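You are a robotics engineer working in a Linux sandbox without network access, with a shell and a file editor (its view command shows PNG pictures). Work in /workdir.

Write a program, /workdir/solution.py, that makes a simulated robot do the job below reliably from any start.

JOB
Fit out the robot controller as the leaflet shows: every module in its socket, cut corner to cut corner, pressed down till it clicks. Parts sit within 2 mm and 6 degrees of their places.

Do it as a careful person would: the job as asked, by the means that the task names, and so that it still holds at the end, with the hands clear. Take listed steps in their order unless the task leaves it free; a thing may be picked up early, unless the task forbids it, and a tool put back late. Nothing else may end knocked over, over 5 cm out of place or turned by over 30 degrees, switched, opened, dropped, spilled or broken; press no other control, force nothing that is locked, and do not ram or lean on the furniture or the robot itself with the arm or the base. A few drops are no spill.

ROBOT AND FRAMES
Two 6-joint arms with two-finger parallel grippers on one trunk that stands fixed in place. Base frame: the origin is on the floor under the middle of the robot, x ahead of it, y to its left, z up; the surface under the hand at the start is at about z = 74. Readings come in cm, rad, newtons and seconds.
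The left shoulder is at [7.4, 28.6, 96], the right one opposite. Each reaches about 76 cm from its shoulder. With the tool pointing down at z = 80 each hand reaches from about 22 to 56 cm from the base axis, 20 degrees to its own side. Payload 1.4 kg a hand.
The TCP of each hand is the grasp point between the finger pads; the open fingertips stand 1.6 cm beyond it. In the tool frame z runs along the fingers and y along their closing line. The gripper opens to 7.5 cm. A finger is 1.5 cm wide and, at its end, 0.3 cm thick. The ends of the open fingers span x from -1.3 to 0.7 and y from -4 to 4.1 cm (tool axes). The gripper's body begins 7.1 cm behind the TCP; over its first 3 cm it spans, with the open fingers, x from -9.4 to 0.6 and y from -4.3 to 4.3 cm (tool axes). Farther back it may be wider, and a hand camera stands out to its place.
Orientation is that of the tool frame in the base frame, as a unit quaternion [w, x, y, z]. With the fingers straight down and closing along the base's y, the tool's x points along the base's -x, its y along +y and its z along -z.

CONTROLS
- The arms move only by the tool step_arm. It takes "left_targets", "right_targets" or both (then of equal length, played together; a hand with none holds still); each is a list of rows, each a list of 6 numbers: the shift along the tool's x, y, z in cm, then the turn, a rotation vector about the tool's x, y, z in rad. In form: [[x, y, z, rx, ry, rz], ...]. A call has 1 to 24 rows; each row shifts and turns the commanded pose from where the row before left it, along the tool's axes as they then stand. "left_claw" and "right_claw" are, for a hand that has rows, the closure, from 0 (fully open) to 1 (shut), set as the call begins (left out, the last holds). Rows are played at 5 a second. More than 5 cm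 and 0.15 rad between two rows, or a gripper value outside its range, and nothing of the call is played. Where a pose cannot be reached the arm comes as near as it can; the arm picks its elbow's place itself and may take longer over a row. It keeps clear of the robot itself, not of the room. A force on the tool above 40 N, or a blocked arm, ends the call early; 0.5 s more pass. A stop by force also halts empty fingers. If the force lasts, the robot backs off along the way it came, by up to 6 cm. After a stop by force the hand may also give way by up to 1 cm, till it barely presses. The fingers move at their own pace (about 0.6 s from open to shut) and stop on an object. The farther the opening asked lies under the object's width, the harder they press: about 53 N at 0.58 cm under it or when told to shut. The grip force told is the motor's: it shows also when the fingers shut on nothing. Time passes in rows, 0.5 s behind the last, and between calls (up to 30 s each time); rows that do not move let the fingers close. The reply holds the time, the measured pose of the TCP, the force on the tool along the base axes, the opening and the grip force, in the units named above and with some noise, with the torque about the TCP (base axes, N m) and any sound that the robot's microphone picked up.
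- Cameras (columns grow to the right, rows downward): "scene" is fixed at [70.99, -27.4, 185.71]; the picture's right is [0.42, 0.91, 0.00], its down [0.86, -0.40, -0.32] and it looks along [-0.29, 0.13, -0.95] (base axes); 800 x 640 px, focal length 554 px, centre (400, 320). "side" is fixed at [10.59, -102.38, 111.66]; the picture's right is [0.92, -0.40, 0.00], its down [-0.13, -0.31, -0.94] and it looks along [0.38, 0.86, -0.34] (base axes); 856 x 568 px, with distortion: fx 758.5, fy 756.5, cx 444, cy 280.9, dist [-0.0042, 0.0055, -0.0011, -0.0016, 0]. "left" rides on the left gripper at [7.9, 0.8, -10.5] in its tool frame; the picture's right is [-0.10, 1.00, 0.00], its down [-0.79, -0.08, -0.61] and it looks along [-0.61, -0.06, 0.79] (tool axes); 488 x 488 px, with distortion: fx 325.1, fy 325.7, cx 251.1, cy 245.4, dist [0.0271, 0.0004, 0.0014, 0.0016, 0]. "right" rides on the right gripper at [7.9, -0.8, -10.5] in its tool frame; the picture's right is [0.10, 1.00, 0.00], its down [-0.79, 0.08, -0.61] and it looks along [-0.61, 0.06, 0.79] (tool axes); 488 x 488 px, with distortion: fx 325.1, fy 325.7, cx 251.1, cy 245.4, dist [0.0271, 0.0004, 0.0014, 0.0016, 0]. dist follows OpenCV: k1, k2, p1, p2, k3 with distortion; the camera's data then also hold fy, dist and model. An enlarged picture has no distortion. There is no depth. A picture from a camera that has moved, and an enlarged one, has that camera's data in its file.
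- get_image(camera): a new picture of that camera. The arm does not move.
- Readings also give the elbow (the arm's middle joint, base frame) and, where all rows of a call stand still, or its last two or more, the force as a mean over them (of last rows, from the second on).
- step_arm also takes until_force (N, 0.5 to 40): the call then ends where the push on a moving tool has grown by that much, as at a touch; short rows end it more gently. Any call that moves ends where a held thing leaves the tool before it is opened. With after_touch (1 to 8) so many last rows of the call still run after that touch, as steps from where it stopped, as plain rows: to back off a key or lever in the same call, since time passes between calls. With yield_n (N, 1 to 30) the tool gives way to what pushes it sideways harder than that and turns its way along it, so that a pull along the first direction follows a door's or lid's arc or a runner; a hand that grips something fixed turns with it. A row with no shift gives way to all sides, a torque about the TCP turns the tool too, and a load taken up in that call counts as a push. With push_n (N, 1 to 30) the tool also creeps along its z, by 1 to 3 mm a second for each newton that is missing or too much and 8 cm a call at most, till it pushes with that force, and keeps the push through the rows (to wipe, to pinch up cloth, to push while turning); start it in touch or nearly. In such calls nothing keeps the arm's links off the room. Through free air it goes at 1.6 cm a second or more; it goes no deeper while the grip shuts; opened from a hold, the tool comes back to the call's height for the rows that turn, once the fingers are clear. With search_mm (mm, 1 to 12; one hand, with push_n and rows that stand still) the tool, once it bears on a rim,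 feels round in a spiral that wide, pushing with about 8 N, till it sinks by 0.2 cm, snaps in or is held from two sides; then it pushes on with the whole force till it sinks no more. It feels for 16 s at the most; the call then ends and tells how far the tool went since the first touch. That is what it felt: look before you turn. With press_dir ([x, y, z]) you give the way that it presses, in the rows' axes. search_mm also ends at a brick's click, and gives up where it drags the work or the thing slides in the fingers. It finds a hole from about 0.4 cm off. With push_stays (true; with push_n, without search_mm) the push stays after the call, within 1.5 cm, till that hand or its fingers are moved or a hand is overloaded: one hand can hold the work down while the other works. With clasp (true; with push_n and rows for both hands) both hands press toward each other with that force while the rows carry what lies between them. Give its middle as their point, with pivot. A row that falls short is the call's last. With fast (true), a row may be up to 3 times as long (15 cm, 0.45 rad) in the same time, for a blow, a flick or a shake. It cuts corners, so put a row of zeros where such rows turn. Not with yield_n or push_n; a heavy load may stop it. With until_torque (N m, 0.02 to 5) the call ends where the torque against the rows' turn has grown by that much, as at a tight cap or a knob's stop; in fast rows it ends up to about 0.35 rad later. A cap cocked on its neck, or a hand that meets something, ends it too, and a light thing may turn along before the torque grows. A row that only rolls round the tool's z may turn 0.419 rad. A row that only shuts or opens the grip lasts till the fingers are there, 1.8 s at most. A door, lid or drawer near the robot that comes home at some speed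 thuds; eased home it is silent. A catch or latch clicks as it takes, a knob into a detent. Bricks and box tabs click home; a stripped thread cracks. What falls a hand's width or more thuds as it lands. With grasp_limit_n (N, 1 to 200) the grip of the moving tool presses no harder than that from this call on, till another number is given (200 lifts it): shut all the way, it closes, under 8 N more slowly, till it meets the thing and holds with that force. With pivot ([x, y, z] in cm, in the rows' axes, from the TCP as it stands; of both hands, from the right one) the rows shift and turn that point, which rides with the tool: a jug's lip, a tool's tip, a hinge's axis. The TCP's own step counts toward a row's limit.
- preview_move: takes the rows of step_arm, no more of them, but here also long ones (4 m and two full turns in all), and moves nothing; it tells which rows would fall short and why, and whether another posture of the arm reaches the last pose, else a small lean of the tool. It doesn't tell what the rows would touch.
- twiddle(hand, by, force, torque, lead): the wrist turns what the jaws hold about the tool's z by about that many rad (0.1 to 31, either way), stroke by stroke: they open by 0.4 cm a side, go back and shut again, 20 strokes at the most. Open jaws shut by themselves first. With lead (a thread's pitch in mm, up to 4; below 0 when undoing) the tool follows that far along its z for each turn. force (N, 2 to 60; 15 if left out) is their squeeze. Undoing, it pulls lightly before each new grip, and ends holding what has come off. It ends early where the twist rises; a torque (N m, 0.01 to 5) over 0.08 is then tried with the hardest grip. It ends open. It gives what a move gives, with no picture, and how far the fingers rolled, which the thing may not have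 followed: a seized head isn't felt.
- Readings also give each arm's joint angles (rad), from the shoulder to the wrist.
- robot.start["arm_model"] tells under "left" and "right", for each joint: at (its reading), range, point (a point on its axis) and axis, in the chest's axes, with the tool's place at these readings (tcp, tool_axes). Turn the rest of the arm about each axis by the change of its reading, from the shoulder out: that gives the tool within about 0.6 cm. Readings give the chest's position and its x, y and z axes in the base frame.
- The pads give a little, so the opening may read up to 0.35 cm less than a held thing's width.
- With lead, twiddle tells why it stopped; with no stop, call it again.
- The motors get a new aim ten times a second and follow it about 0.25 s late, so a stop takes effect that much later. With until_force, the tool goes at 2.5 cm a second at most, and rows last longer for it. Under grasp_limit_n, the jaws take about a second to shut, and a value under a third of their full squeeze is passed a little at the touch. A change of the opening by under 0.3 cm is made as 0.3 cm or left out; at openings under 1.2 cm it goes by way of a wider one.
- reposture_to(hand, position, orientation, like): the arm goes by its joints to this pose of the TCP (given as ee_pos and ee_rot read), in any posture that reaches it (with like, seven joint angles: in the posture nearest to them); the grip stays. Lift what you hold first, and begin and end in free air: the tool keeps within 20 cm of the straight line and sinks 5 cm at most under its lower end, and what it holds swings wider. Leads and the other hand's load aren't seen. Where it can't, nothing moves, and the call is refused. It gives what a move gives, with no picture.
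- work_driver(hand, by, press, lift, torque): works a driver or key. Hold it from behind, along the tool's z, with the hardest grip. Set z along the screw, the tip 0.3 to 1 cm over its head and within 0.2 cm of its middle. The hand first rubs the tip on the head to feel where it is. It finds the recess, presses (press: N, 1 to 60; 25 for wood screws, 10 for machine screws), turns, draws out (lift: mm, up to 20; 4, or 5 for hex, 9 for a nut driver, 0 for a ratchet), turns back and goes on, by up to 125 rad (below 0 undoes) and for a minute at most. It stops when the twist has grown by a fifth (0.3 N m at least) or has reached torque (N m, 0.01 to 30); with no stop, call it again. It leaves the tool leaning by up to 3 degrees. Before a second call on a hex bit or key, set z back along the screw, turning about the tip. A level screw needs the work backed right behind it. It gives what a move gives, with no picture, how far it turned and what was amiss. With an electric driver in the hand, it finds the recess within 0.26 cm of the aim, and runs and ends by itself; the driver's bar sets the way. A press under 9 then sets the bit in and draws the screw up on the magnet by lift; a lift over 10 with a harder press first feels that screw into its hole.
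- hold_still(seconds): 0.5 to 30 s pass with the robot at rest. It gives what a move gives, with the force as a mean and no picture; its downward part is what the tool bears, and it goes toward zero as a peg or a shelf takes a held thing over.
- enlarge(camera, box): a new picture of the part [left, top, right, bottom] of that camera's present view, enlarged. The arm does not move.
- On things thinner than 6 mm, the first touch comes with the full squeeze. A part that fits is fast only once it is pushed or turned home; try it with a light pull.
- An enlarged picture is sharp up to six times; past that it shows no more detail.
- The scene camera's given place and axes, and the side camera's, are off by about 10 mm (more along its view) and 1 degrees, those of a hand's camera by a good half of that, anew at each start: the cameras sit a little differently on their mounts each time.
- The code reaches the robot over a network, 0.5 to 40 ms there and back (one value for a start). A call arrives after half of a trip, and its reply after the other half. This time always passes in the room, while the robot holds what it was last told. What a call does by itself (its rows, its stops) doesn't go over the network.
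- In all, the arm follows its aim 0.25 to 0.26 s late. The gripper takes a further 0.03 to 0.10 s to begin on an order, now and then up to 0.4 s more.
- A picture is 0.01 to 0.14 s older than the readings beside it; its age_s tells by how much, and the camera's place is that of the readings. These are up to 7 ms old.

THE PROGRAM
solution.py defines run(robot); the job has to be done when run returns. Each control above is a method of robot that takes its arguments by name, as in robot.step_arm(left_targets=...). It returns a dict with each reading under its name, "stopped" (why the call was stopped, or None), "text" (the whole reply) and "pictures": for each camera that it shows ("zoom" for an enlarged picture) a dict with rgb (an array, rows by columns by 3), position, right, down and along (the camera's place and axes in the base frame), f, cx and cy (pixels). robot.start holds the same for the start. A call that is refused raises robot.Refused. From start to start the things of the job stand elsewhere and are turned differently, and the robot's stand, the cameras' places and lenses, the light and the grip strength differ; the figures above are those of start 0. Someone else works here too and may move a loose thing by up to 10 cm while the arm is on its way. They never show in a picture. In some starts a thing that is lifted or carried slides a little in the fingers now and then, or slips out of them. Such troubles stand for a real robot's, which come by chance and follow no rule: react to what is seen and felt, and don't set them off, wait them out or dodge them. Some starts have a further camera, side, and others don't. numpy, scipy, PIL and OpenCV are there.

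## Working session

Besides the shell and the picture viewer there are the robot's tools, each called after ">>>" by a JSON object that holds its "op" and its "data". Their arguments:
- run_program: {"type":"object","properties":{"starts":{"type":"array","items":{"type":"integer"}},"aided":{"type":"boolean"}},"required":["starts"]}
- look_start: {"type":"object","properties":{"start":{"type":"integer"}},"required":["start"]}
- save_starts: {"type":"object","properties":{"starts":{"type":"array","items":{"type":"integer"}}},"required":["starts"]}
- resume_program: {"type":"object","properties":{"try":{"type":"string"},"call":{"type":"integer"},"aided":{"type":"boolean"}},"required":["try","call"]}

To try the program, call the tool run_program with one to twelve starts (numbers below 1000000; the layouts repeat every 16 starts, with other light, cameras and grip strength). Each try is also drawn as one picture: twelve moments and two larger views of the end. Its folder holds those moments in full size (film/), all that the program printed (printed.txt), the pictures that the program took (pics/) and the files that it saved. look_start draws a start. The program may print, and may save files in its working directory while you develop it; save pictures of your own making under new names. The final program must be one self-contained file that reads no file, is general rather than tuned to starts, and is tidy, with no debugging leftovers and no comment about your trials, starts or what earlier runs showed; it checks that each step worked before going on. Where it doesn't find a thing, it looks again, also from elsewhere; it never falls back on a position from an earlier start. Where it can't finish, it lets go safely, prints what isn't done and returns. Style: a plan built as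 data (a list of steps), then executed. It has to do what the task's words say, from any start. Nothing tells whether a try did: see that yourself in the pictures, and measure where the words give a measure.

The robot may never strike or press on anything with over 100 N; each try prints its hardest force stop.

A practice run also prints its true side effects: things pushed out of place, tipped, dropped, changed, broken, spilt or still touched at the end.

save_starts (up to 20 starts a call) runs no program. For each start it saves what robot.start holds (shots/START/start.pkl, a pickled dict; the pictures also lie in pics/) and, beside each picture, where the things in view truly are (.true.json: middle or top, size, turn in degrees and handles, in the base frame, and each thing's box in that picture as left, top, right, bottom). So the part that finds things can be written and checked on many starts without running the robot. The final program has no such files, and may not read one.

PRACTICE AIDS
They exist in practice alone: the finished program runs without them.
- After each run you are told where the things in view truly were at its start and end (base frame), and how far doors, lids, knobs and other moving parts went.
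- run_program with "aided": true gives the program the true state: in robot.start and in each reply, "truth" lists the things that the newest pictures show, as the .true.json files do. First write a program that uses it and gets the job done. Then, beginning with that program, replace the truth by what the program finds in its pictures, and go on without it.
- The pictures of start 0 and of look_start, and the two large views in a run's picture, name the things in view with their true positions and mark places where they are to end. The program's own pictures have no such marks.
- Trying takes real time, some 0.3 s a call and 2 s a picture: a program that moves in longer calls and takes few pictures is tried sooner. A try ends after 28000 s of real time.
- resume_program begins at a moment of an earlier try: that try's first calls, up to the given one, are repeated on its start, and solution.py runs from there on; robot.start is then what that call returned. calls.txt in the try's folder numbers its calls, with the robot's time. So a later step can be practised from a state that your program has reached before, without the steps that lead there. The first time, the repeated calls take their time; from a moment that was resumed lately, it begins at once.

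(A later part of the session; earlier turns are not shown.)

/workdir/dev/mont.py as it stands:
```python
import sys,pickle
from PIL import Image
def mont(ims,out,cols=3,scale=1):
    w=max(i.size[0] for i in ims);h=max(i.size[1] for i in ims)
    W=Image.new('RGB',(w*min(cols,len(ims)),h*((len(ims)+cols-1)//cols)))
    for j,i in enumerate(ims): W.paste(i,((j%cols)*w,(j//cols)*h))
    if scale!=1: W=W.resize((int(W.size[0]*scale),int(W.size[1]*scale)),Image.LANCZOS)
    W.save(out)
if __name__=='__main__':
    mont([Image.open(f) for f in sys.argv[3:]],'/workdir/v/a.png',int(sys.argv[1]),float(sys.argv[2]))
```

```bash
cd /workdir && cat dev/lib.py dev/hooks.py dev/build.py dev/state.py dev/t_lean2.py dev/v4.py; ls runs/031_start141 runs/031_start141/state | head -80
```

```text
import glob,pickle,json,os,sys,time
for _f in sorted(glob.glob('/workdir/src/*.py')):
    exec(compile(open(_f).read(),_f,'exec'))
np.set_printoptions(precision=3,suppress=True,linewidth=170)
from mont import mont,Image
def overlay(view,items,scale=1):
    im=cv2.resize(view.rgb,None,fx=scale,fy=scale,interpolation=cv2.INTER_CUBIC).copy()
    for (model,pose),col in zip(items,itertools.cycle([(255,0,255),(0,255,255),(255,128,0)])):
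        m=visible_marks(view,model,pose)
        for u,v in view.project(apply(pose,m.points)):
            cv2.circle(im,(int(((u+.5)*scale-.5)*8),int(((v+.5)*scale-.5)*8)),8,col,-1,cv2.LINE_AA,3)
    return Image.fromarray(im)
exec(open('/workdir/dev/state.py').read())
import pickle,time,sys,os,traceback,functools,io
from PIL import Image
np.set_printoptions(precision=2,suppress=True,linewidth=200)
LOG=open('log.txt','w');STATE={'clock':0,'n':0}
def log(*a): print(f"[{STATE['n']} {STATE['clock']:.0f}]",*a,file=LOG,flush=True)
class Tap:
    def __init__(s,r): s.r=r;s.start=r.start;s.Refused=r.Refused;s.f=open('rec.pkl','wb')
    def __getattr__(s,name):
        def call(**kw):
            r=getattr(s.r,name)(**kw);STATE['n']+=1;STATE['clock']=r.get('clock',STATE['clock']);STATE['last']=r
            e={k:v for k,v in r.items() if k!='pictures'}
            e['pictures']={c:{k:v for k,v in p.items() if k!='rgb'} for c,p in r.get('pictures',{}).items()}
            pickle.dump((name,kw,e),s.f);s.f.flush()
            if r.get('truth') and kw.get('camera')=='scene' and name=='get_image': STATE['truth']=r['truth'] if isinstance(r['truth'],list) else r['truth'].get('things',[])
            if r.get('stopped'): log('STOPPED',r['stopped'])
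            for line in r['text'].split('\n'):
                if not line.startswith(('left','right','clock','chest','taken','truth')) and 'times; it has an f' not in line and not line.startswith(('stops so far','stopped in')): log('TEXT',line[:300])
            return r
        return call
def draw(view,items,name,scale=1):
    im=cv2.resize(view.rgb,None,fx=scale,fy=scale,interpolation=cv2.INTER_CUBIC).copy()
    for (model,pose),col in zip(items,itertools.cycle([(255,0,255),(0,255,255),(255,128,0)])):
        m=model.marks(apply(inv(pose),view.pose[:3,3]),view.f);m=m[view.open_to(apply(pose,m.points))]
        for u,v in view.project(apply(pose,m.points)): cv2.circle(im,(int(((u+.5)*scale-.5)*8),int(((v+.5)*scale-.5)*8)),9,col,-1,cv2.LINE_AA,3)
    os.makedirs('dbg',exist_ok=True);Image.fromarray(im).save(f"dbg/{STATE['n']:04d}_{name}.jpg",quality=88)
G=globals()
def after(owner,name):
    def deco(f):
        if (name not in owner) if isinstance(owner,dict) else not hasattr(owner,name): return
        old=owner[name] if isinstance(owner,dict) else getattr(owner,name)
        @functools.wraps(old)
        def new(*a,**k):
            t=time.process_time();r=old(*a,**k);STATE['dt']=time.process_time()-t;f(r,*a,**k);return r
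        if isinstance(owner,dict): owner[name]=new
        else: setattr(owner,name,new)
    return deco
def before(owner,name):
    def deco(f):
        if not hasattr(owner,name): return
        old=getattr(owner,name)
        @functools.wraps(old)
        def new(*a,**k):
            f(*a,**k);return old(*a,**k)
        setattr(owner,name,new)
    return deco
exec(open('/workdir/dev/state.py').read())
def keep(name,*a):
    os.makedirs('cases',exist_ok=True);dump_state(a,f"cases/{STATE['n']:04d}_{name}.pkl")
def checkpoint(obj):
    os.makedirs('state',exist_ok=True);dump_state(obj,f"state/{STATE['n']}.pkl")
def restore(run,n,robot):
    STATE['n']=n;return load_state(f'/workdir/runs/{run}/state/{n}.pkl',robot)
@after(G,'find_board')
def _(r,views,guesses,*a):
    if len(guesses)<5: log('  board',round(r.support,2),r.count,six_of(inv(guesses[0])@r.pose)*(1,1,1,57,57,57));draw(views[0],[(BOARD,r.pose)],'board',1.5);keep('board',views,guesses,*a)
@after(G,'find_fingers')
def _(r,*a): log('  fingers',round(r.support,2),six_of(r.pose))
@after(G,'find_near')
def _(r,view,kind,pose,reach,*a):
    log('  near',kind.name,round(r.support,2),r.count,brief(r.pose),'off',r.pose[:3,3]-pose[:3,3],round(apart(pose,r.pose)[1],1),f"{STATE['dt']:.1f}s");draw(view,[(kind,r.pose)],'near');keep('near',view,kind,pose,reach,*a)
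@after(G,'find_held')
def _(r,view,tool,kind,held,reach,*a,**k):
    h=inv(tool)@r.pose
    log('  held',kind.name,round(r.support,2),r.count,'off',h[:3,3]-held[:3,3],rotvec(h[:3,:3]@held[:3,:3].T)/DEG,'y',round(h[1,3],2),f"{STATE['dt']:.1f}s");draw(view,[(kind,r.pose)],'held');keep('held',view,tool,kind,held,reach,*a)
@after(Cell,'survey')
def _(r,c,*a):
    log('survey missing',[k.name for k in c.missing()],'board',brief(c.board),'leaflet',brief(c.leaflet))
    for p in c.loose(): log('   ',p.kind.name,brief(p.pose))
    draw(c.overview,[(LEAFLET,c.leaflet)]+[(p.kind,p.pose) for p in c.parts],'survey',1.5)
@after(Cell,'calibrate')
def _(r,c,h): log('calibrated',h.name,len(h.kinematics.sightings),h.kinematics.errors[:3],h.kinematics.errors[12:18]/DEG,h.kinematics.errors[18:]/DEG)
@after(Hand,'sink')
def _(r,h,goal,within=1,point=(0,0,TIP),*a,**k): log('  sink',apply(h.tool,np.array(point))-apply(goal,np.array(point)),round(apart(h.tool,goal)[1],1),'lag',round(h.lag(),2))
@after(Hand,'touch_down')
def _(r,h,*a): log('  touch',r,'F',h.force,'lag',round(h.lag(),2),'z',round(apply(h.tool@h.load[1],h.load[0].body.corners)[:,2].min(),2) if h.load else '')
@after(Handler,'press')
def _(r,*a): log('  PRESS',r)
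@after(Hand,'grip')
def _(r,h,g): log('  grip',round(g,2),h.opening,'F',h.force,'lag',round(h.lag(),2))
def gdesc(g): return 'xyz'[np.argmax(np.abs(g[:3,1]))]+'%.0f'%(math.acos(np.clip(-g[2,2],-1,1))/DEG)
def say(a):
    if a is None: log('PLAN none')
    elif isinstance(a,Tamp): log('PLAN straighten' if a.part.home else 'PLAN tamp',a.hand.name,a.point,'slant %.0f'%(math.acos(min(1,-a.touch[2,2]))/DEG),a.part.socket)
    elif isinstance(a,Drag): log('PLAN drag',a.hand.name,a.part.kind.name,brief(a.part.pose),a.vector)
    else: log('PLAN',a.hand.name,a.part.kind.name,brief(a.part.pose),gdesc(a.grasp),'->',a.socket or brief(a.place),'q',a.hand.kinematics.joints(a.part.pose@a.grasp)/DEG)
@before(Job,'do')
def _(j,a): say(a);checkpoint(j)
_advance=Job.advance
def advance(j,s):
    try: return _advance(j,s)
    except Exception as t:
        log('TROUBLE',t)
        if not isinstance(t,Trouble): log('Error',traceback.format_exc()[-900:])
        checkpoint(j);raise
Job.advance=advance
@after(Hand,'push')
def _(r,h,point,stages): log('  push',stages[0][1],'off',apply(h.tool,point)-apply(stages[-1][0],point),'F',h.force)
@after(Hand,'aim_anew')
def _(r,h,p): log('  ANEW',np.array(apart(h.read,p)))
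def truth_near(c,kind,pose):
    ts=[t for t in STATE.get('truth',[]) if t.get('name')==kind.name and 'centre' in t]
    if not ts: return ''
    off=c.robot_place[:3,3];t=min(ts,key=lambda t:np.linalg.norm(np.array(t['centre'])+off-pose[:3,3]))
    return f"truth {np.array(t['centre'])+off} tilt {t.get('tilt')} {t.get('foot_top_z')}"
_glance=Cell.glance
def glance(c):
    was=list(c.parts);_glance(c)
    for p in was:
        if not p.socket:
            bare=c.bareness(p.kind,p.pose)
            if bare>p.bare+.2: log('  glance','GONE' if p not in c.parts else 'kept',p.kind.name,brief(p.pose),round(bare,2),round(p.bare,2))
Cell.glance=glance
@after(G,'shows_way_round')
def _(r,view,kind,pose):
    if not r: log('  DOUBT',kind.name,brief(pose))
@before(Seeker,'comb')
def _(s,view,table,closer,least):
    log('COMB',[k.name for k in s.cell.missing()],view.pose[:3,3]);draw(view,[(p.kind,p.pose) for p in s.cell.parts],'comb',1.5);keep('comb',s.cell,view,table)
@after(G,'recognise_tumbled')
def _(r,view,table,kind,point,reach):
    log('  tumbled',kind.name,point,np.array([a for a,_ in r[:4]]),brief(r[0][1]) if r else '',f"{STATE['dt']:.1f}s");draw(view,[(kind,p) for _,p in r[:1]],'tumbled');keep('tumbled',view,table,kind,point,reach)
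@after(G,'identify')
def _(r,views,kind,guesses):
    log('  identify',kind.name,len(views),len(guesses),round(r.support,2),brief(r.pose),f"{STATE['dt']:.1f}s");keep('identify',views,kind,guesses)
    for i,v in enumerate(views): draw(v,[(kind,r.pose)],f'identify{i}')
@after(Seeker,'part_at')
def _(r,s,kind,pose): log('FOUND',kind.name,brief(r.pose),r.socket,truth_near(s.cell,kind,pose))
@after(Cell,'spot_board')
def _(r,c,slack): log('  spot_board',None if r is None else six_of(inv(c.board)@r)*(1,1,1,57,57,57) if c.board is not None else brief(r))
_run=run
def run(robot):
    try: _run(Tap(robot))
    except Exception: traceback.print_exc(file=LOG);print(traceback.format_exc()[-600:])
def resume(name,n,robot,first=None,steps=99):
    j=restore(name,n,Tap(robot));Job.__init__=lambda s,r:s.__dict__.update(j.__dict__)
    done=[p.socket for p in j.cell.parts if p.home]
    PLAN[:]=[s for s in PLAN if s[0] not in('survey','calibrate') and (s[0]!='fit' or s[1] not in done)][:steps]
    try:
        if first: first(j)
        _run(robot)
    except Exception: traceback.print_exc(file=LOG);print(traceback.format_exc()[-600:])
def truth_in(kind,seat,c):
    t=STATE['last'].get('truth') or []
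    ts=[x for x in (t if isinstance(t,list) else t.get('things',[])) if x.get('name')==kind.name and 'centre' in x]
    if not ts: return None
    return min(ts,key=lambda x:np.linalg.norm(np.array(x['centre'])+c.robot_place[:3,3]-seat[:3,3]))
@before(Inspector,'inspect')
def _(s,part): STATE['cell']=s.cell;STATE['socket']=part.socket
@after(G,'find_seated')
def _(r,view,kind,seat):
    d=six_of(inv(seat)@r.pose);t=truth_in(kind,seat,STATE['cell']);sight=apply(inv(seat),view.pose[:3,3])
    log('  SEATED',STATE['socket'],round(r.support,2),r.count,d[:3],d[3:]/DEG,'off %.2f'%np.linalg.norm(kind.leaning(d[3:]*(1,1,0))[:3,3]),'eye',sight.round(0),t and (t['centre'],t['tilt'],t['foot_top_z']))
    draw(view,[(kind,r.pose)],'seated');keep('seated',view,kind,seat,STATE['socket'],t)
import glob,sys
s=''.join(open(f).read()+'\n' for f in sorted(glob.glob('/workdir/src/*.py'))).rstrip()+'\n'
if len(sys.argv)>1: s+='\nexec(open("/workdir/dev/hooks.py").read())\n'+''.join(open(f'/workdir/dev/{f}').read() for f in sys.argv[1:] if f!='dev')
open('/workdir/solution.py','w').write(s)
import pickle,io
def brief(p):
    a=np.argmax(np.abs(p[2,:3]));b=(a+1)%3
    return f"({p[0,3]:.1f},{p[1,3]:.1f},{p[2,3]:.2f}){'-+'[int(p[2,a]>0)]}{'xyz'[a]}/{math.acos(min(1,abs(p[2,a])))/DEG:.0f} yaw{math.atan2(p[1,b],p[0,b])/DEG:.0f}"
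def _restore_view(d,jpg):
    v=View.__new__(View);v.__dict__.update(d);v.rgb=cv2.imdecode(jpg,1);v.image=cv2.GaussianBlur(v.rgb.astype(np.float32),(0,0),0.7);return v
def dump_state(obj,path):
    g=globals();names={id(v):k for k,v in g.items() if k.isupper() and k!='G' and type(v).__name__ in('Kind','Solid','BoardModel','LeafletModel')}
    class P(pickle.Pickler):
        def persistent_id(s,o):
            if id(o) in names: return ('g',names[id(o)])
            if type(o).__name__=='Tap': return ('robot',)
            if isinstance(o,type) and g.get(o.__name__) is o and o.__module__ in(g.get('__name__'),'builtins'): return ('g',o.__name__)
            if o is _restore_view: return ('g','_restore_view')
            if o is _make: return ('g','_make')
        def reducer_override(s,o):
            if isinstance(o,View): return _restore_view,({k:v for k,v in o.__dict__.items() if k not in('rgb','image')},cv2.imencode('.png',o.rgb)[1])
            if not isinstance(o,type) and g.get(type(o).__name__) is type(o) and hasattr(o,'__dict__') and type(o).__module__ in(g.get('__name__'),'builtins'): return _make,(type(o),),o.__dict__
            return NotImplemented
    with open(path,'wb') as f: P(f).dump(obj)
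def _make(t): return t.__new__(t)
def load_state(path,robot=None):
    g=globals()
    class U(pickle.Unpickler):
        def persistent_load(s,p): return robot if p[0]=='robot' else g[p[1]]
    return U(open(path,'rb')).load()

KINDS=(PSU,CPU,LARGE_AMP,SMALL_AMP,RELAY,FUSE,BATTERY,GREEN,RED,GREY)
_vi=View.__init__
def _vinit(v,picture,pose=None):
    keep={};blur=cv2.GaussianBlur
    def spy(im,*a): keep['rgb']=im;return blur(im,*a)
    cv2.GaussianBlur=spy
    try: _vi(v,picture,pose)
    finally: cv2.GaussianBlur=blur
    v.rgb=keep['rgb'].astype(np.uint8)
View.__init__=_vinit
_take=Hand.take
def _take2(h,reply): _take(h,reply);h.force=np.array(reply[h.name+'_contact_force'])
Hand.take=_take2
_let=Handler.let_go;_rng=np.random.default_rng(os.getpid()+int(time.time()));_did=set()
def let_go(h,hand,gap):
    if gap==SOCKET_GAP and hand.clicked:
        a=_rng.choice([0,180,0,180,90,270,45,225])*DEG;v=h.cell.board[:3,:3]@np.array([math.cos(a),math.sin(a),0])*_rng.uniform(0.8,2.0)
        log('STRESS lean',round(a/DEG),np.linalg.norm(v).round(2));hand.slide(v+0.3*EZ,0.5)
    return _let(h,hand,gap)
Handler.let_go=let_go
exec(open('/workdir/dev/lib.py').read())
for run in ('140','139','141','135','137'):
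    f=sorted(glob.glob(f'/workdir/runs/030_start{run}/state/*.pkl'),key=lambda f:int(os.path.basename(f)[:-4]))[-1]
    j=load_state(f);c=j.cell;off=c.robot_place[:3,3]
    for x in (50.4,55.4):
      for y in (-10,0,10):
        c.board=frame(c.board[:3,:3],(x+off[0],y+off[1],c.board[2,3]));c.leaflet[:2,3]=(x+off[0]+15,y+off[1])
        c.parts=[Part(SOCKETS[s][0],c.seat(s),s,home=True) for s in SOCKETS];relief=c.relief();row=[]
        for part in c.parts:
            n=max(sum(j.inspector.shows(h,p,part) for p in c.outlooks(h,[apply(part.pose,part.kind.size[2]/2*EZ)],(24,),relief)) for h in c.hands.values())
            ok=0
            for lean in ((0.05,0,0),(-.05,0,0),(0,.05,0),(0,-.05,0)):
                part.stance=part.kind.leaning(np.array(lean));ok+=j.planner.tamping(part) is not None
            row.append(f'{n}/{ok}')
        print(run,x,y,*row,flush=True)
runs/031_start141:
calls.txt
cases
dbg
film
film.png
log.txt
pics
printed.txt
rec.pkl
solution.py
state

runs/031_start141/state:
1010.pkl
1044.pkl
1078.pkl
111.pkl
1121.pkl
1157.pkl
1192.pkl
1232.pkl
1253.pkl
1254.pkl
1286.pkl
1317.pkl
1356.pkl
1389.pkl
1404.pkl
1430.pkl
146.pkl
1470.pkl
1512.pkl
1551.pkl
1590.pkl
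1630.pkl
1670.pkl
1710.pkl
1752.pkl
1791.pkl
1833.pkl
1873.pkl
1914.pkl
1953.pkl
1993.pkl
2032.pkl
207.pkl
2071.pkl
2111.pkl
212.pkl
2149.pkl
2191.pkl
2230.pkl
2270.pkl
2310.pkl
2351.pkl
236.pkl
2392.pkl
2432.pkl
2472.pkl
2511.pkl
266.pkl
332.pkl
357.pkl
391.pkl
440.pkl
462.pkl
499.pkl
557.pkl
588.pkl
635.pkl
675.pkl
707.pkl
746.pkl
777.pkl
820.pkl
850.pkl
895.pkl
928.pkl
963.pkl
```

```bash
cd /workdir && awk -F'[][ ]' '$2>=1356 && $2<=1600' runs/031_start141/log.txt | cut -c1-220 | head -150; ls runs/031_start141/dbg | awk -F_ '$1>=1400 && $1<=1480'
```

```text
[1356 1680] PLAN right green terminal block (46.2,-36.4,74.90)+x/0 yaw45 y40 -> (32.0,-12.0,75.50)+z/0 yaw-90 q [  3.68  38.36 123.5  -17.16 123.69  32.48]
[1359 1688]   near green terminal block 0.92 211 (46.2,-36.7,74.85)+x/1 yaw44 off [-0.   -0.29 -0.05] 0.6 0.3s
[1363 1692]   sink [0.07 0.   0.01] 0.3 lag 0.29
[1364 1692]   near green terminal block 0.91 211 (46.2,-36.7,74.85)+x/1 yaw44 off [ 0.03 -0.01 -0.  ] 0.1 0.4s
[1366 1693]   sink [-0.15  0.03 -0.13] 0.4 lag 0.19
[1368 1695]   sink [ 0.02 -0.05  0.08] 0.2 lag 0.2
[1370 1697]   grip 0 2.59 F [-1.1  0.   0.4] lag 0.1
[1372 1698]   held green terminal block 0.87 101 off [ 0.05  0.01 -0.04] [ 0.07  0.16 -0.12] y 0.01 0.2s
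[1376 1707]   held green terminal block 0.83 101 off [ 0.01  0.   -0.01] [-0.21 -0.06  0.11] y 0.01 0.2s
[1379 1709]   sink [-0.09  0.02 -0.04] 0.1 lag -0.06
[1385 1713]   touch True F [ 0.5  0.4 -1.1] lag 0.14 z 73.94
[1386 1714]   grip 3.9 3.87 F [ 0.8 -0.8 -0.4] lag 0.04
[1388 1716]   near green terminal block 0.92 185 (32.0,-11.9,75.42)+z/0 yaw-90 off [-0.03  0.01 -0.08] 0.3 0.3s
[1389 1716] PLAN right green terminal block (32.0,-11.9,75.50)+z/0 yaw-90 x10 -> X1 q [ 31.1   32.89 112.54  29.1   93.4   26.75]
[1392 1722]   near green terminal block 0.94 205 (32.0,-11.9,75.50)+z/0 yaw-90 off [-0.06  0.01  0.  ] 0.2 0.3s
[1394 1723]   sink [-0.11 -0.1  -0.11] 0.4 lag 0.1
[1395 1723]   near green terminal block 0.93 191 (31.9,-11.8,75.47)+z/0 yaw-90 off [-0.03  0.01 -0.03] 0.1 0.3s
[1397 1725]   sink [0.14 0.11 0.08] 0.3 lag 0.27
[1399 1727]   sink [-0.1  -0.04 -0.07] 0.4 lag 0.14
[1401 1729]   grip 0 1.71 F [ 0.1 -0.4  0.6] lag 0.21
[1403 1730]   held green terminal block 0.95 109 off [-0.08  0.   -0.01] [ 0.25 -0.1   0.14] y 0.0 0.3s
[1404 1733] STOPPED stopped in row 11 (right hand): the held thing left the tool; the commanded pose is now the measured one
[1404 1733] TROUBLE a module has slipped out of the right hand
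[1411 1740]   spot_board [-0.   -0.   -0.   -0.02 -0.    0.01]
[1411 1740] COMB ['green terminal block'] [ 12.5   22.08 190.48]
[1412 1740]   tumbled green terminal block [ 45.94 -18.83  77.2 ] [0.64 0.64 0.63 0.63] (46.3,-19.4,76.21)-x/44 yaw-99 9.3s
[1430 1778]   identify green terminal block 4 52 0.95 (46.4,-19.2,76.07)+x/0 yaw175 10.2s
[1430 1778] FOUND green terminal block (46.4,-19.2,76.07)+x/0 yaw175  truth [ 46.55 -18.9   76.1 ] tilt 90 [75.2, 77.0]
[1430 1778] PLAN drag right green terminal block (46.4,-19.2,76.07)+x/0 yaw175 [ -8.   -13.86   0.  ]
[1433 1795]   near green terminal block 0.93 104 (46.4,-19.2,76.03)+x/1 yaw175 off [ 0.03 -0.04 -0.04] 0.9 0.2s
[1438 1798]   sink [-0.11  0.04 -0.19] 0.2 lag 0.13
[1442 1801]   touch True F [ 0.9 -1.2  3.9] lag 0.32 z 
[1443 1806]   push [-0. -0. -6.] off [-0.2  -0.17 -0.35] F [ 0.4 -0.5  0.4]
[1450 1812]   spot_board [-0.   -0.    0.   -0.02 -0.    0.01]
[1450 1812] COMB ['green terminal block'] [ 12.5   22.08 190.48]
[1451 1812]   tumbled green terminal block [ 45.69 -19.83  79.4 ] [0.72 0.71 0.71 0.67] (41.4,-19.9,81.49)+z/20 yaw90 9.5s
[1452 1812]   tumbled green terminal block [ 46.51 -11.13  80.1 ] [0.56 0.55 0.55 0.55] (49.6,-10.1,82.82)+z/47 yaw-165 9.8s
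[1453 1812]   tumbled green terminal block [ 46.95 -15.75  80.1 ] [0.6  0.59 0.58 0.57] (47.5,-14.1,80.74)+y/41 yaw104 9.5s
[1470 1870]   identify green terminal block 4 117 0.89 (46.2,-21.5,76.12)+x/0 yaw179 11.3s
[1470 1870] FOUND green terminal block (46.2,-21.5,76.12)+x/0 yaw179  truth [ 46.45 -21.1   76.1 ] tilt 90 [75.2, 77.0]
[1470 1870] PLAN drag right green terminal block (46.2,-21.5,76.12)+x/0 yaw179 [ -8.   -13.86   0.  ]
[1474 1892]   near green terminal block 0.93 102 (46.2,-21.4,76.12)+x/0 yaw179 off [-0.03  0.13  0.  ] 0.3 0.2s
[1479 1895]   sink [0.1  0.01 0.07] 0.2 lag 0.2
[1484 1899]   touch True F [-0.3 -0.1  0.5] lag 0.39 z 
[1485 1904]   push [-0. -0. -6.] off [-0.29  0.17 -0.45] F [ 0.6 -0.1 -0.2]
[1492 1909]   spot_board [-0.   -0.   -0.   -0.02 -0.    0.01]
[1492 1909] COMB ['green terminal block'] [ 12.5   22.08 190.48]
[1493 1909]   tumbled green terminal block [ 45.37 -23.23  79.4 ] [0.69 0.67 0.64 0.63] (44.5,-22.4,81.25)+y/23 yaw73 9.5s
[1494 1909]   tumbled green terminal block [ 46.36 -11.    80.1 ] [0.56 0.55 0.5  0.5 ] (49.5,-10.1,82.78)+z/44 yaw-167 9.1s
[1495 1909]   tumbled green terminal block [46.88 -6.53 80.1 ] [0.57 0.56 0.55 0.53] (47.6,-9.4,81.26)-z/27 yaw-177 9.9s
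[1512 1967]   identify green terminal block 4 117 0.89 (46.0,-24.3,76.12)+x/0 yaw169 11.5s
[1512 1967] FOUND green terminal block (46.0,-24.3,76.12)+x/0 yaw169  truth [ 46.35 -23.9   76.1 ] tilt 90 [75.2, 77.0]
[1512 1967] PLAN drag right green terminal block (46.0,-24.3,76.12)+x/0 yaw169 [-5.5  -9.53  0.  ]
[1516 1989]   near green terminal block 0.94 103 (46.1,-24.3,75.99)+x/1 yaw169 off [ 0.03 -0.02 -0.12] 0.8 0.2s
[1521 1992]   sink [ 0.06  0.   -0.02] 0.1 lag 0.17
[1525 1995]   touch True F [1.1 0.1 1.4] lag 0.35 z 
[1526 2000]   push [-0. -0. -6.] off [-0.18 -0.09 -0.38] F [-0.1 -0.1 -0.1]
[1533 2005]   spot_board [-0.   -0.    0.   -0.02 -0.    0.01]
[1533 2005] COMB ['green terminal block'] [ 12.5   22.08 190.48]
[1534 2005]   tumbled green terminal block [ 45.49 -23.08  79.4 ] [0.69 0.68 0.65 0.65] (46.1,-24.1,76.71)-x/0 yaw163 9.1s
[1551 2039]   identify green terminal block 4 117 0.92 (46.2,-24.3,76.10)+x/0 yaw162 11.0s
[1551 2039] FOUND green terminal block (46.2,-24.3,76.10)+x/0 yaw162  truth [ 46.55 -24.    76.1 ] tilt 90 [75.2, 77.0]
[1551 2039] PLAN drag right green terminal block (46.2,-24.3,76.10)+x/0 yaw162 [-5.5  -9.53  0.  ]
[1555 2060]   near green terminal block 0.94 101 (46.2,-24.3,76.00)+x/1 yaw162 off [ 0.01 -0.05 -0.1 ] 0.8 0.2s
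[1559 2063]   sink [0.16 0.01 0.08] 0.3 lag 0.18
[1564 2067]   touch True F [0.3 0.6 0.6] lag 0.41 z 
[1565 2069] STOPPED stopped in row 8 (right hand): the force on the tool passed its limit at 40 N (the readings are from after the stop); the commanded pose is now the measured one
[1565 2069]   push [-0. -0. -6.] off [ 3.66  6.19 -1.12] F [0.  1.2 1. ]
[1572 2075]   spot_board [-0.   -0.   -0.   -0.02 -0.    0.01]
[1572 2075] COMB ['green terminal block'] [ 12.5   22.08 190.48]
[1573 2075]   tumbled green terminal block [ 45.49 -23.08  79.4 ] [0.72 0.7  0.7  0.69] (45.8,-24.2,76.71)-x/14 yaw-35 8.7s
[1590 2111]   identify green terminal block 4 117 0.94 (46.2,-24.4,76.12)+x/0 yaw151 8.8s
[1590 2111] FOUND green terminal block (46.2,-24.4,76.12)+x/0 yaw151  truth [ 46.55 -24.1   76.1 ] tilt 90 [75.2, 77.0]
[1590 2111] PLAN drag right green terminal block (46.2,-24.4,76.12)+x/0 yaw151 [-7.78 -7.78  0.  ]
[1594 2131]   near green terminal block 0.95 111 (46.3,-24.5,76.01)+x/1 yaw151 off [ 0.02 -0.02 -0.11] 0.9 0.3s
[1600 2136]   sink [ 0.02  0.08 -0.09] 0.5 lag 0.03
1403_held.jpg
1411_comb.jpg
1412_tumbled.jpg
1430_identify0.jpg
1430_identify1.jpg
1430_identify2.jpg
1430_identify3.jpg
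1433_near.jpg
1450_comb.jpg
1451_tumbled.jpg
1452_tumbled.jpg
1453_tumbled.jpg
1470_identify0.jpg
1470_identify1.jpg
1470_identify2.jpg
1470_identify3.jpg
1474_near.jpg
```

```bash
cd /workdir && python dev/mont.py 3 0.8 runs/031_start141/dbg/1430_identify0.jpg runs/031_start141/dbg/1430_identify2.jpg runs/031_start141/dbg/1470_identify1.jpg runs/031_start141/dbg/1512_identify0.jpg runs/031_start141/dbg/1590_identify0.jpg runs/031_start141/dbg/1590_identify2.jpg
```

```text
(no output)
```

View /workdir/v/a.png

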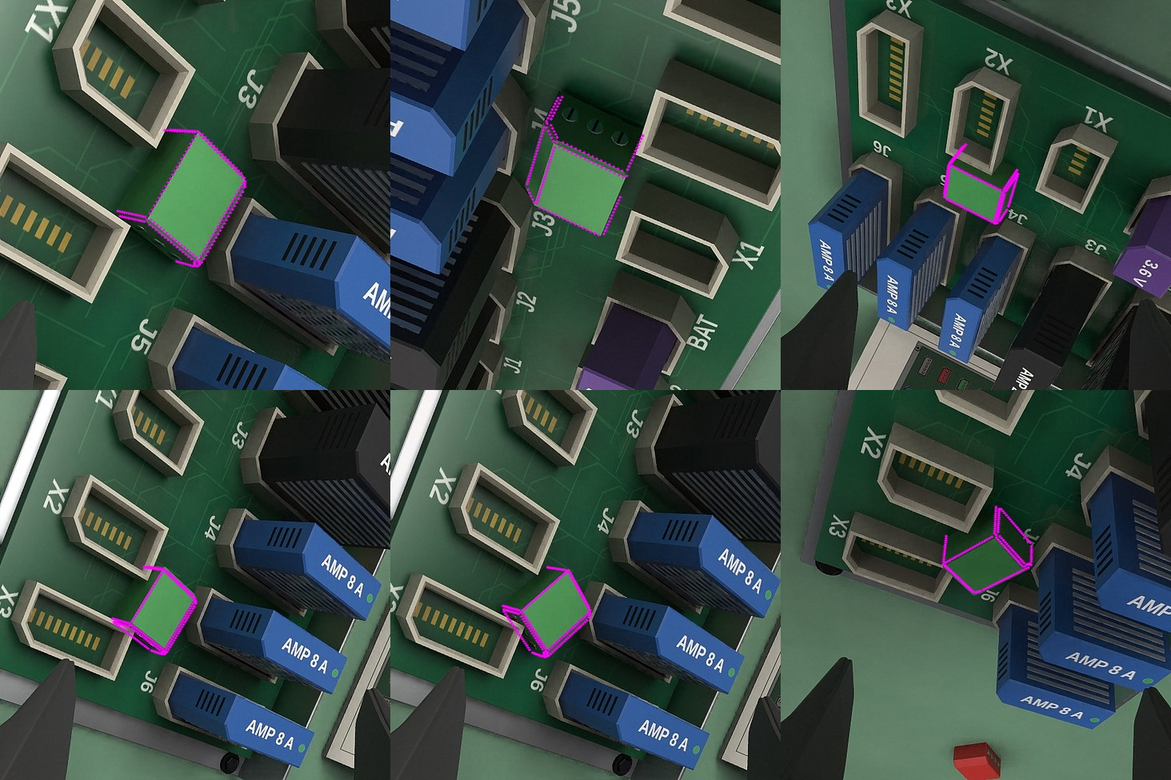

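```bash
cd /workdir && cat dev/ed.py && sed -n 1,110p src/30_views.py && sed -n 180,292p src/40_finding.py
```

```text
def sub(f,a,b):
    f='/workdir/src/'+f;s=open(f).read();assert s.count(a)==1,(f,s.count(a),a);open(f,'w').write(s.replace(a,b))
def span(f,a,b,new):
    f='/workdir/src/'+f;s=open(f).read();i=s.index(a);j=s.index(b,i+1) if b else len(s);open(f,'w').write(s[:i]+new+s[j:])

# ---------------------------------------------------------------- pictures and edge fitting


def camera_pose(picture):
    axes = np.stack([picture["right"], picture["down"], picture["along"]], 1).astype(float)
    left, _, right = np.linalg.svd(axes)
    return frame(left @ right, picture["position"])


class View:
    """A picture freed of distortion, with the pose of its camera."""

    def __init__(self, picture, pose=None):
        rgb = np.asarray(picture["rgb"])
        self.f, self.cx, self.cy = float(picture["f"]), picture["cx"] - 0.5, picture["cy"] - 0.5
        if picture.get("dist") is not None:
            lens = np.array([[self.f, 0, self.cx], [0, picture.get("fy", self.f), self.cy], [0, 0, 1]])
            plain = np.array([[self.f, 0, self.cx], [0, self.f, self.cy], [0, 0, 1]])
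            maps = cv2.initUndistortRectifyMap(lens, np.array(picture["dist"], float), None, plain,
                                               rgb.shape[1::-1], cv2.CV_32FC1)
            rgb = cv2.remap(rgb, *maps, cv2.INTER_CUBIC, borderMode=cv2.BORDER_REPLICATE)
        self.image = cv2.GaussianBlur(rgb.astype(np.float32), (0, 0), 0.7)
        self.size = np.array(rgb.shape[1::-1])
        self.pose = camera_pose(picture) if pose is None else pose
        self.blockers = []

    def pixels(self, seen):
        depth = np.maximum(seen[..., 2:], 1e-3)
        return seen[..., :2] / depth * self.f + (self.cx, self.cy)

    def project(self, points):
        return self.pixels(apply(inv(self.pose), np.asarray(points, float)))

    def rays(self, pixels):
        pixels = np.asarray(pixels, float)
        flat = (pixels - (self.cx, self.cy)) / self.f
        return np.concatenate([flat, np.ones_like(flat[..., :1])], -1) @ self.pose[:3, :3].T

    def on_level(self, pixels, height):
        rays = self.rays(pixels)
        return self.pose[:3, 3] + rays * (height - self.pose[2, 3]) / rays[..., 2:]

    def inside(self, pixels, border=3):
        return np.all((pixels >= border) & (pixels <= self.size - 1 - border), -1)

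    def colours(self, pixels, image=None):
        flat = pixels.reshape(len(pixels), -1, 2).astype(np.float32)
        found = cv2.remap(self.image if image is None else image, flat[..., 0], flat[..., 1],
                          cv2.INTER_LINEAR, borderMode=cv2.BORDER_REPLICATE)
        return found.reshape(pixels.shape[:-1] + (-1,))

    def open_to(self, points):
        """Which points (base frame) lie in the picture with nothing known in front of them."""
        seen = apply(inv(self.pose), points)
        free = (seen[:, 2] > 1) & self.inside(self.pixels(seen))
        for solid, pose, margin in self.blockers:
            if free.any():
                back = inv(pose)
                free[free] = ~solid.hides(apply(back, self.pose[:3, 3]), apply(back, points[free]), margin)
        return free


def zoom_box(view, point, half):
    """The part of a picture that shows half cm around a point."""
    seen = apply(inv(view.pose), point)
    span = view.size / view.size.min() * np.clip(view.f * half / seen[2], view.size.min() / 12, view.size.min() / 2)
    middle = np.clip(view.pixels(seen), span, view.size - span)
    return [int(round(edge)) for edge in (*(middle - span), *(middle + span))]


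@dataclass
class Marks:
    """Points on the edges of a model. side points to the lighter side, where that is known."""
    points: np.ndarray
    ways: np.ndarray
    sides: np.ndarray
    weights: np.ndarray
    lines: np.ndarray

    def __getitem__(self, which):
        return Marks(self.points[which], self.ways[which], self.sides[which], self.weights[which],
                     self.lines[which])

    def __len__(self):
        return len(self.points)


def marks_along(lines, spacing):
    """Marks for lines given as (start, end, lighter side or None, weight)."""
    parts = []
    for index, (a, b, side, weight) in enumerate(lines):
        count = max(1, round(np.linalg.norm(b - a) / spacing))
        along = (np.arange(count)[:, None] + 1) / (count + 1)
        side = np.zeros(3) if side is None else side
        parts.append((a + (b - a) * along, np.tile(unit(b - a), (count, 1)), np.tile(side, (count, 1)),
                      np.full(count, float(weight)), np.full(count, index)))
    return Marks(*map(np.concatenate, zip(*parts)))


def image_marks(view, marks, pose):
    """Marks in the camera's frame, their pixels, and the edges' normals in the picture."""
    relative = inv(view.pose) @ pose
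    seen = apply(relative, marks.points)
    pixels = view.pixels(seen)
    tangent = unit(view.pixels(apply(relative, marks.points + 0.01 * marks.ways)) - pixels)
    normal = tangent[:, ::-1] * (-1, 1)
    lighter = np.sum((view.pixels(apply(relative, marks.points + 0.01 * marks.sides)) - pixels) * normal, 1)
    return seen, pixels, np.where(lighter[:, None] < 0, -normal, normal)

def label_bonus(view, kind, pose):
    """A bonus where a view shows print on the module's head; a loss where it shows none, or some on its foot."""
    eye = apply(inv(pose), view.pose[:3, 3])
    end = np.sign(eye[2])
    face = grid(np.linspace(-0.28, 0.2, 9), np.linspace(-0.3, 0.36, 25), [end / 2]) * kind.size
    points = apply(pose, face)
    if end * unit(eye - face.mean(0))[2] < 0.25 or view.open_to(points).mean() < 0.9:
        return 0.0
    shades = np.log(view.colours(view.project(points)[:, None]).mean(-1) + 14).reshape(25, 9)
    printed = np.clip((np.abs(np.diff(shades, 2, 0)).mean() - 0.04) / 0.1, 0, 1)
    return 0.45 * printed - 0.3 if end > 0 else -0.15 * printed


def judge(views, kind, pose):
    """How well close views bear a pose out, each with some play for its camera; and their mean fit."""
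    fits = [fit_edges([view], kind, pose, [0.4] * 3 + [0.02] * 3, (16, 12, 8, 6, 4, 3, 2)) for view in views]
    merit = sum((fit.support - 0.35) * fit.count / 150 + label_bonus(view, kind, fit.pose)
                for view, fit in zip(views, fits))
    counts, supports = np.array([(fit.count + 1, fit.support + 1e-3) for fit in fits]).T
    mean = np.average([six_of(inv(pose) @ fit.pose) for fit in fits], 0, counts * supports ** 2)
    return merit, Fit(pose @ motion(mean), np.average(supports, 0, counts))


def shows_way_round(view, kind, pose):
    """Whether a view tells a module's pose from those in which it would look much the same."""
    others = [shift((kind.rise(other) - kind.rise(pose)) * EZ) @ other
              for other in alike(kind, pose) if apart(other, pose)[1] > 1]
    return judge([view], kind, pose)[0] > max(judge([view], kind, other)[0] for other in others) + 0.03


def best_verdict(views, kind, guesses):
    """The merit and the fit of the pose near any of the guesses that the views bear out best."""
    places = []
    for view in views:
        pixels = view.f / np.linalg.norm(guesses[0][:3, 3] - view.pose[:3, 3])
        places += distinct(slide_search(view, kind, guesses, 2 * pixels)[:400], 5)
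    joined = [fit_edges(views, kind, pose, [1.5] * 3 + [0.15] * 3, (20, 14, 10, 7, 5)).pose for _, pose in places]
    rough = distinct([(merit, fit.pose) for merit, fit in (judge(views, kind, pose) for pose in joined)], 3)
    verdicts = [judge(views, kind, judge(views, kind, other)[1].pose)
                for _, pose in rough for other in alike(kind, pose)]
    return max(verdicts, key=lambda verdict: verdict[0], default=(-np.inf, Fit(guesses[0])))


def identify(views, kind, guesses):
    """The fit of a module in close views from several sides. If no guess holds, all other turns are tried."""
    best = best_verdict(views, kind, guesses)
    place = best[1].pose[:3, 3]
    for others in ([resting(kind, turn, place) for turn in FLAT_TURNS], frame(tumbled_turns(), place)):
        if best[1].support < 0.8:
            best = max(best, best_verdict(views, kind, others), key=lambda verdict: verdict[0])
    return best[1]


def board_guesses(view, table):
    """Poses where something of the board's size covers the table, the likeliest first."""
    bare = cv2.blur(likeness(view, table, "table"), (5, 5))
    inner = np.array([(x, y, -1) for x in np.linspace(-18.5, 18.5, 13) for y in (-8, -4, 0, 4, 8)])
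    outer = np.array([(x, y, -2) for x in np.linspace(-18, 18, 9) for y in (-11, 12)]
                     + [(x, y, -2) for x in (-21.5, 21.5) for y in np.linspace(-8, 8, 9)])
    spots = grid(np.arange(34.0, 66), np.arange(-30.0, 31), [TABLE + RIM_HEIGHT])[:, None]
    found = []
    for yaw in np.arange(-135, -44, 3):
        turn = rot(yaw * DEG * EZ)
        around, on = (view.colours(view.project(spots + points @ turn.T), bare).mean((1, 2))
                      for points in (outer, inner))
        found.append(((around - on).max(), frame(turn, spots[(around - on).argmax(), 0])))
    guesses = []
    for _, pose in sorted(found, key=lambda pair: -pair[0]):
        if all(apart(pose, other)[1] > 8 for other in guesses):
            guesses.append(pose)
    return guesses[:3]


def find_board(views, guesses, reach, slack):
    """The best fit of the board near any of several poses."""
    places = slide_search(views[0], BOARD, guesses, reach, keep=2)[:6]
    fits = [fit_edges(views, BOARD, pose, slack, (8, 8, 6, 4, 3, 2, 2)) for _, pose in places]
    return max(fits, key=lambda fit: fit.support, default=Fit(guesses[0]))


def find_leaflet(view, table, board):
    paper = cv2.blur(likeness(view, table, "paper"), (5, 5))
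    marks = LEAFLET.all_marks[::3]
    spots = grid(board[0, 3] + np.arange(8.0, 40), board[1, 3] + np.arange(-36.0, 37), [TABLE])[:, None]
    best = (0.0, None)
    for yaw in np.arange(-45, 46, 3):
        turn = rot(yaw * DEG * EZ)
        inner, outer = (view.project(spots + (marks.points + way * marks.sides) @ turn.T) for way in (0.9, -0.9))
        score = ((view.colours(inner, paper) - view.colours(outer, paper))[..., 0] * view.inside(inner)).mean(1)
        if score.max() > best[0]:
            best = (score.max(), frame(turn, spots[score.argmax(), 0]))
    if best[0] < 0.2:
        return None
    return fit_edges([view], LEAFLET, best[1], (1, 1, 0.01, 0.001, 0.001, 0.05), (8, 6, 4, 3)).pose


def find_table(view, table):
    """The table's edges, as lines (outward normal, offset) in the base frame."""
    mask = cv2.morphologyEx(likeness(view, table, "table").astype(np.uint8), cv2.MORPH_OPEN, np.ones((5, 5)))
    _, labels, stats, _ = cv2.connectedComponentsWithStats(mask)
    large = 1 + np.flatnonzero(stats[1:, cv2.CC_STAT_AREA] > 0.1 * stats[1:, cv2.CC_STAT_AREA].max())
    rim = cv2.convexHull(cv2.findNonZero(np.isin(labels, large).astype(np.uint8)))[:, 0]
    return ConvexHull(view.on_level(rim, TABLE)[:, :2]).equations


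def find_fingers(views, opening):
    """Where the fingers are in the tool's axes as they are read; the views are posed in those axes."""
    model, slack, fits = FingerModel(opening), (1, 1, 1, 0.006, 0.006, 0.006), []
    for view in views:
        sight = unit(np.array([FRONT, 0, TIP]) - view.pose[:3, 3])
        places = slide_search(view, model, [shift(sight * depth) for depth in np.arange(-2.4, 2.5, 0.2)], 55)
        fits.append(fit_edges(views, model, places[0][1], slack, (8, 6, 4, 3, 2, 2), np.eye(4)))
    return max(fits, key=lambda fit: fit.support)
```

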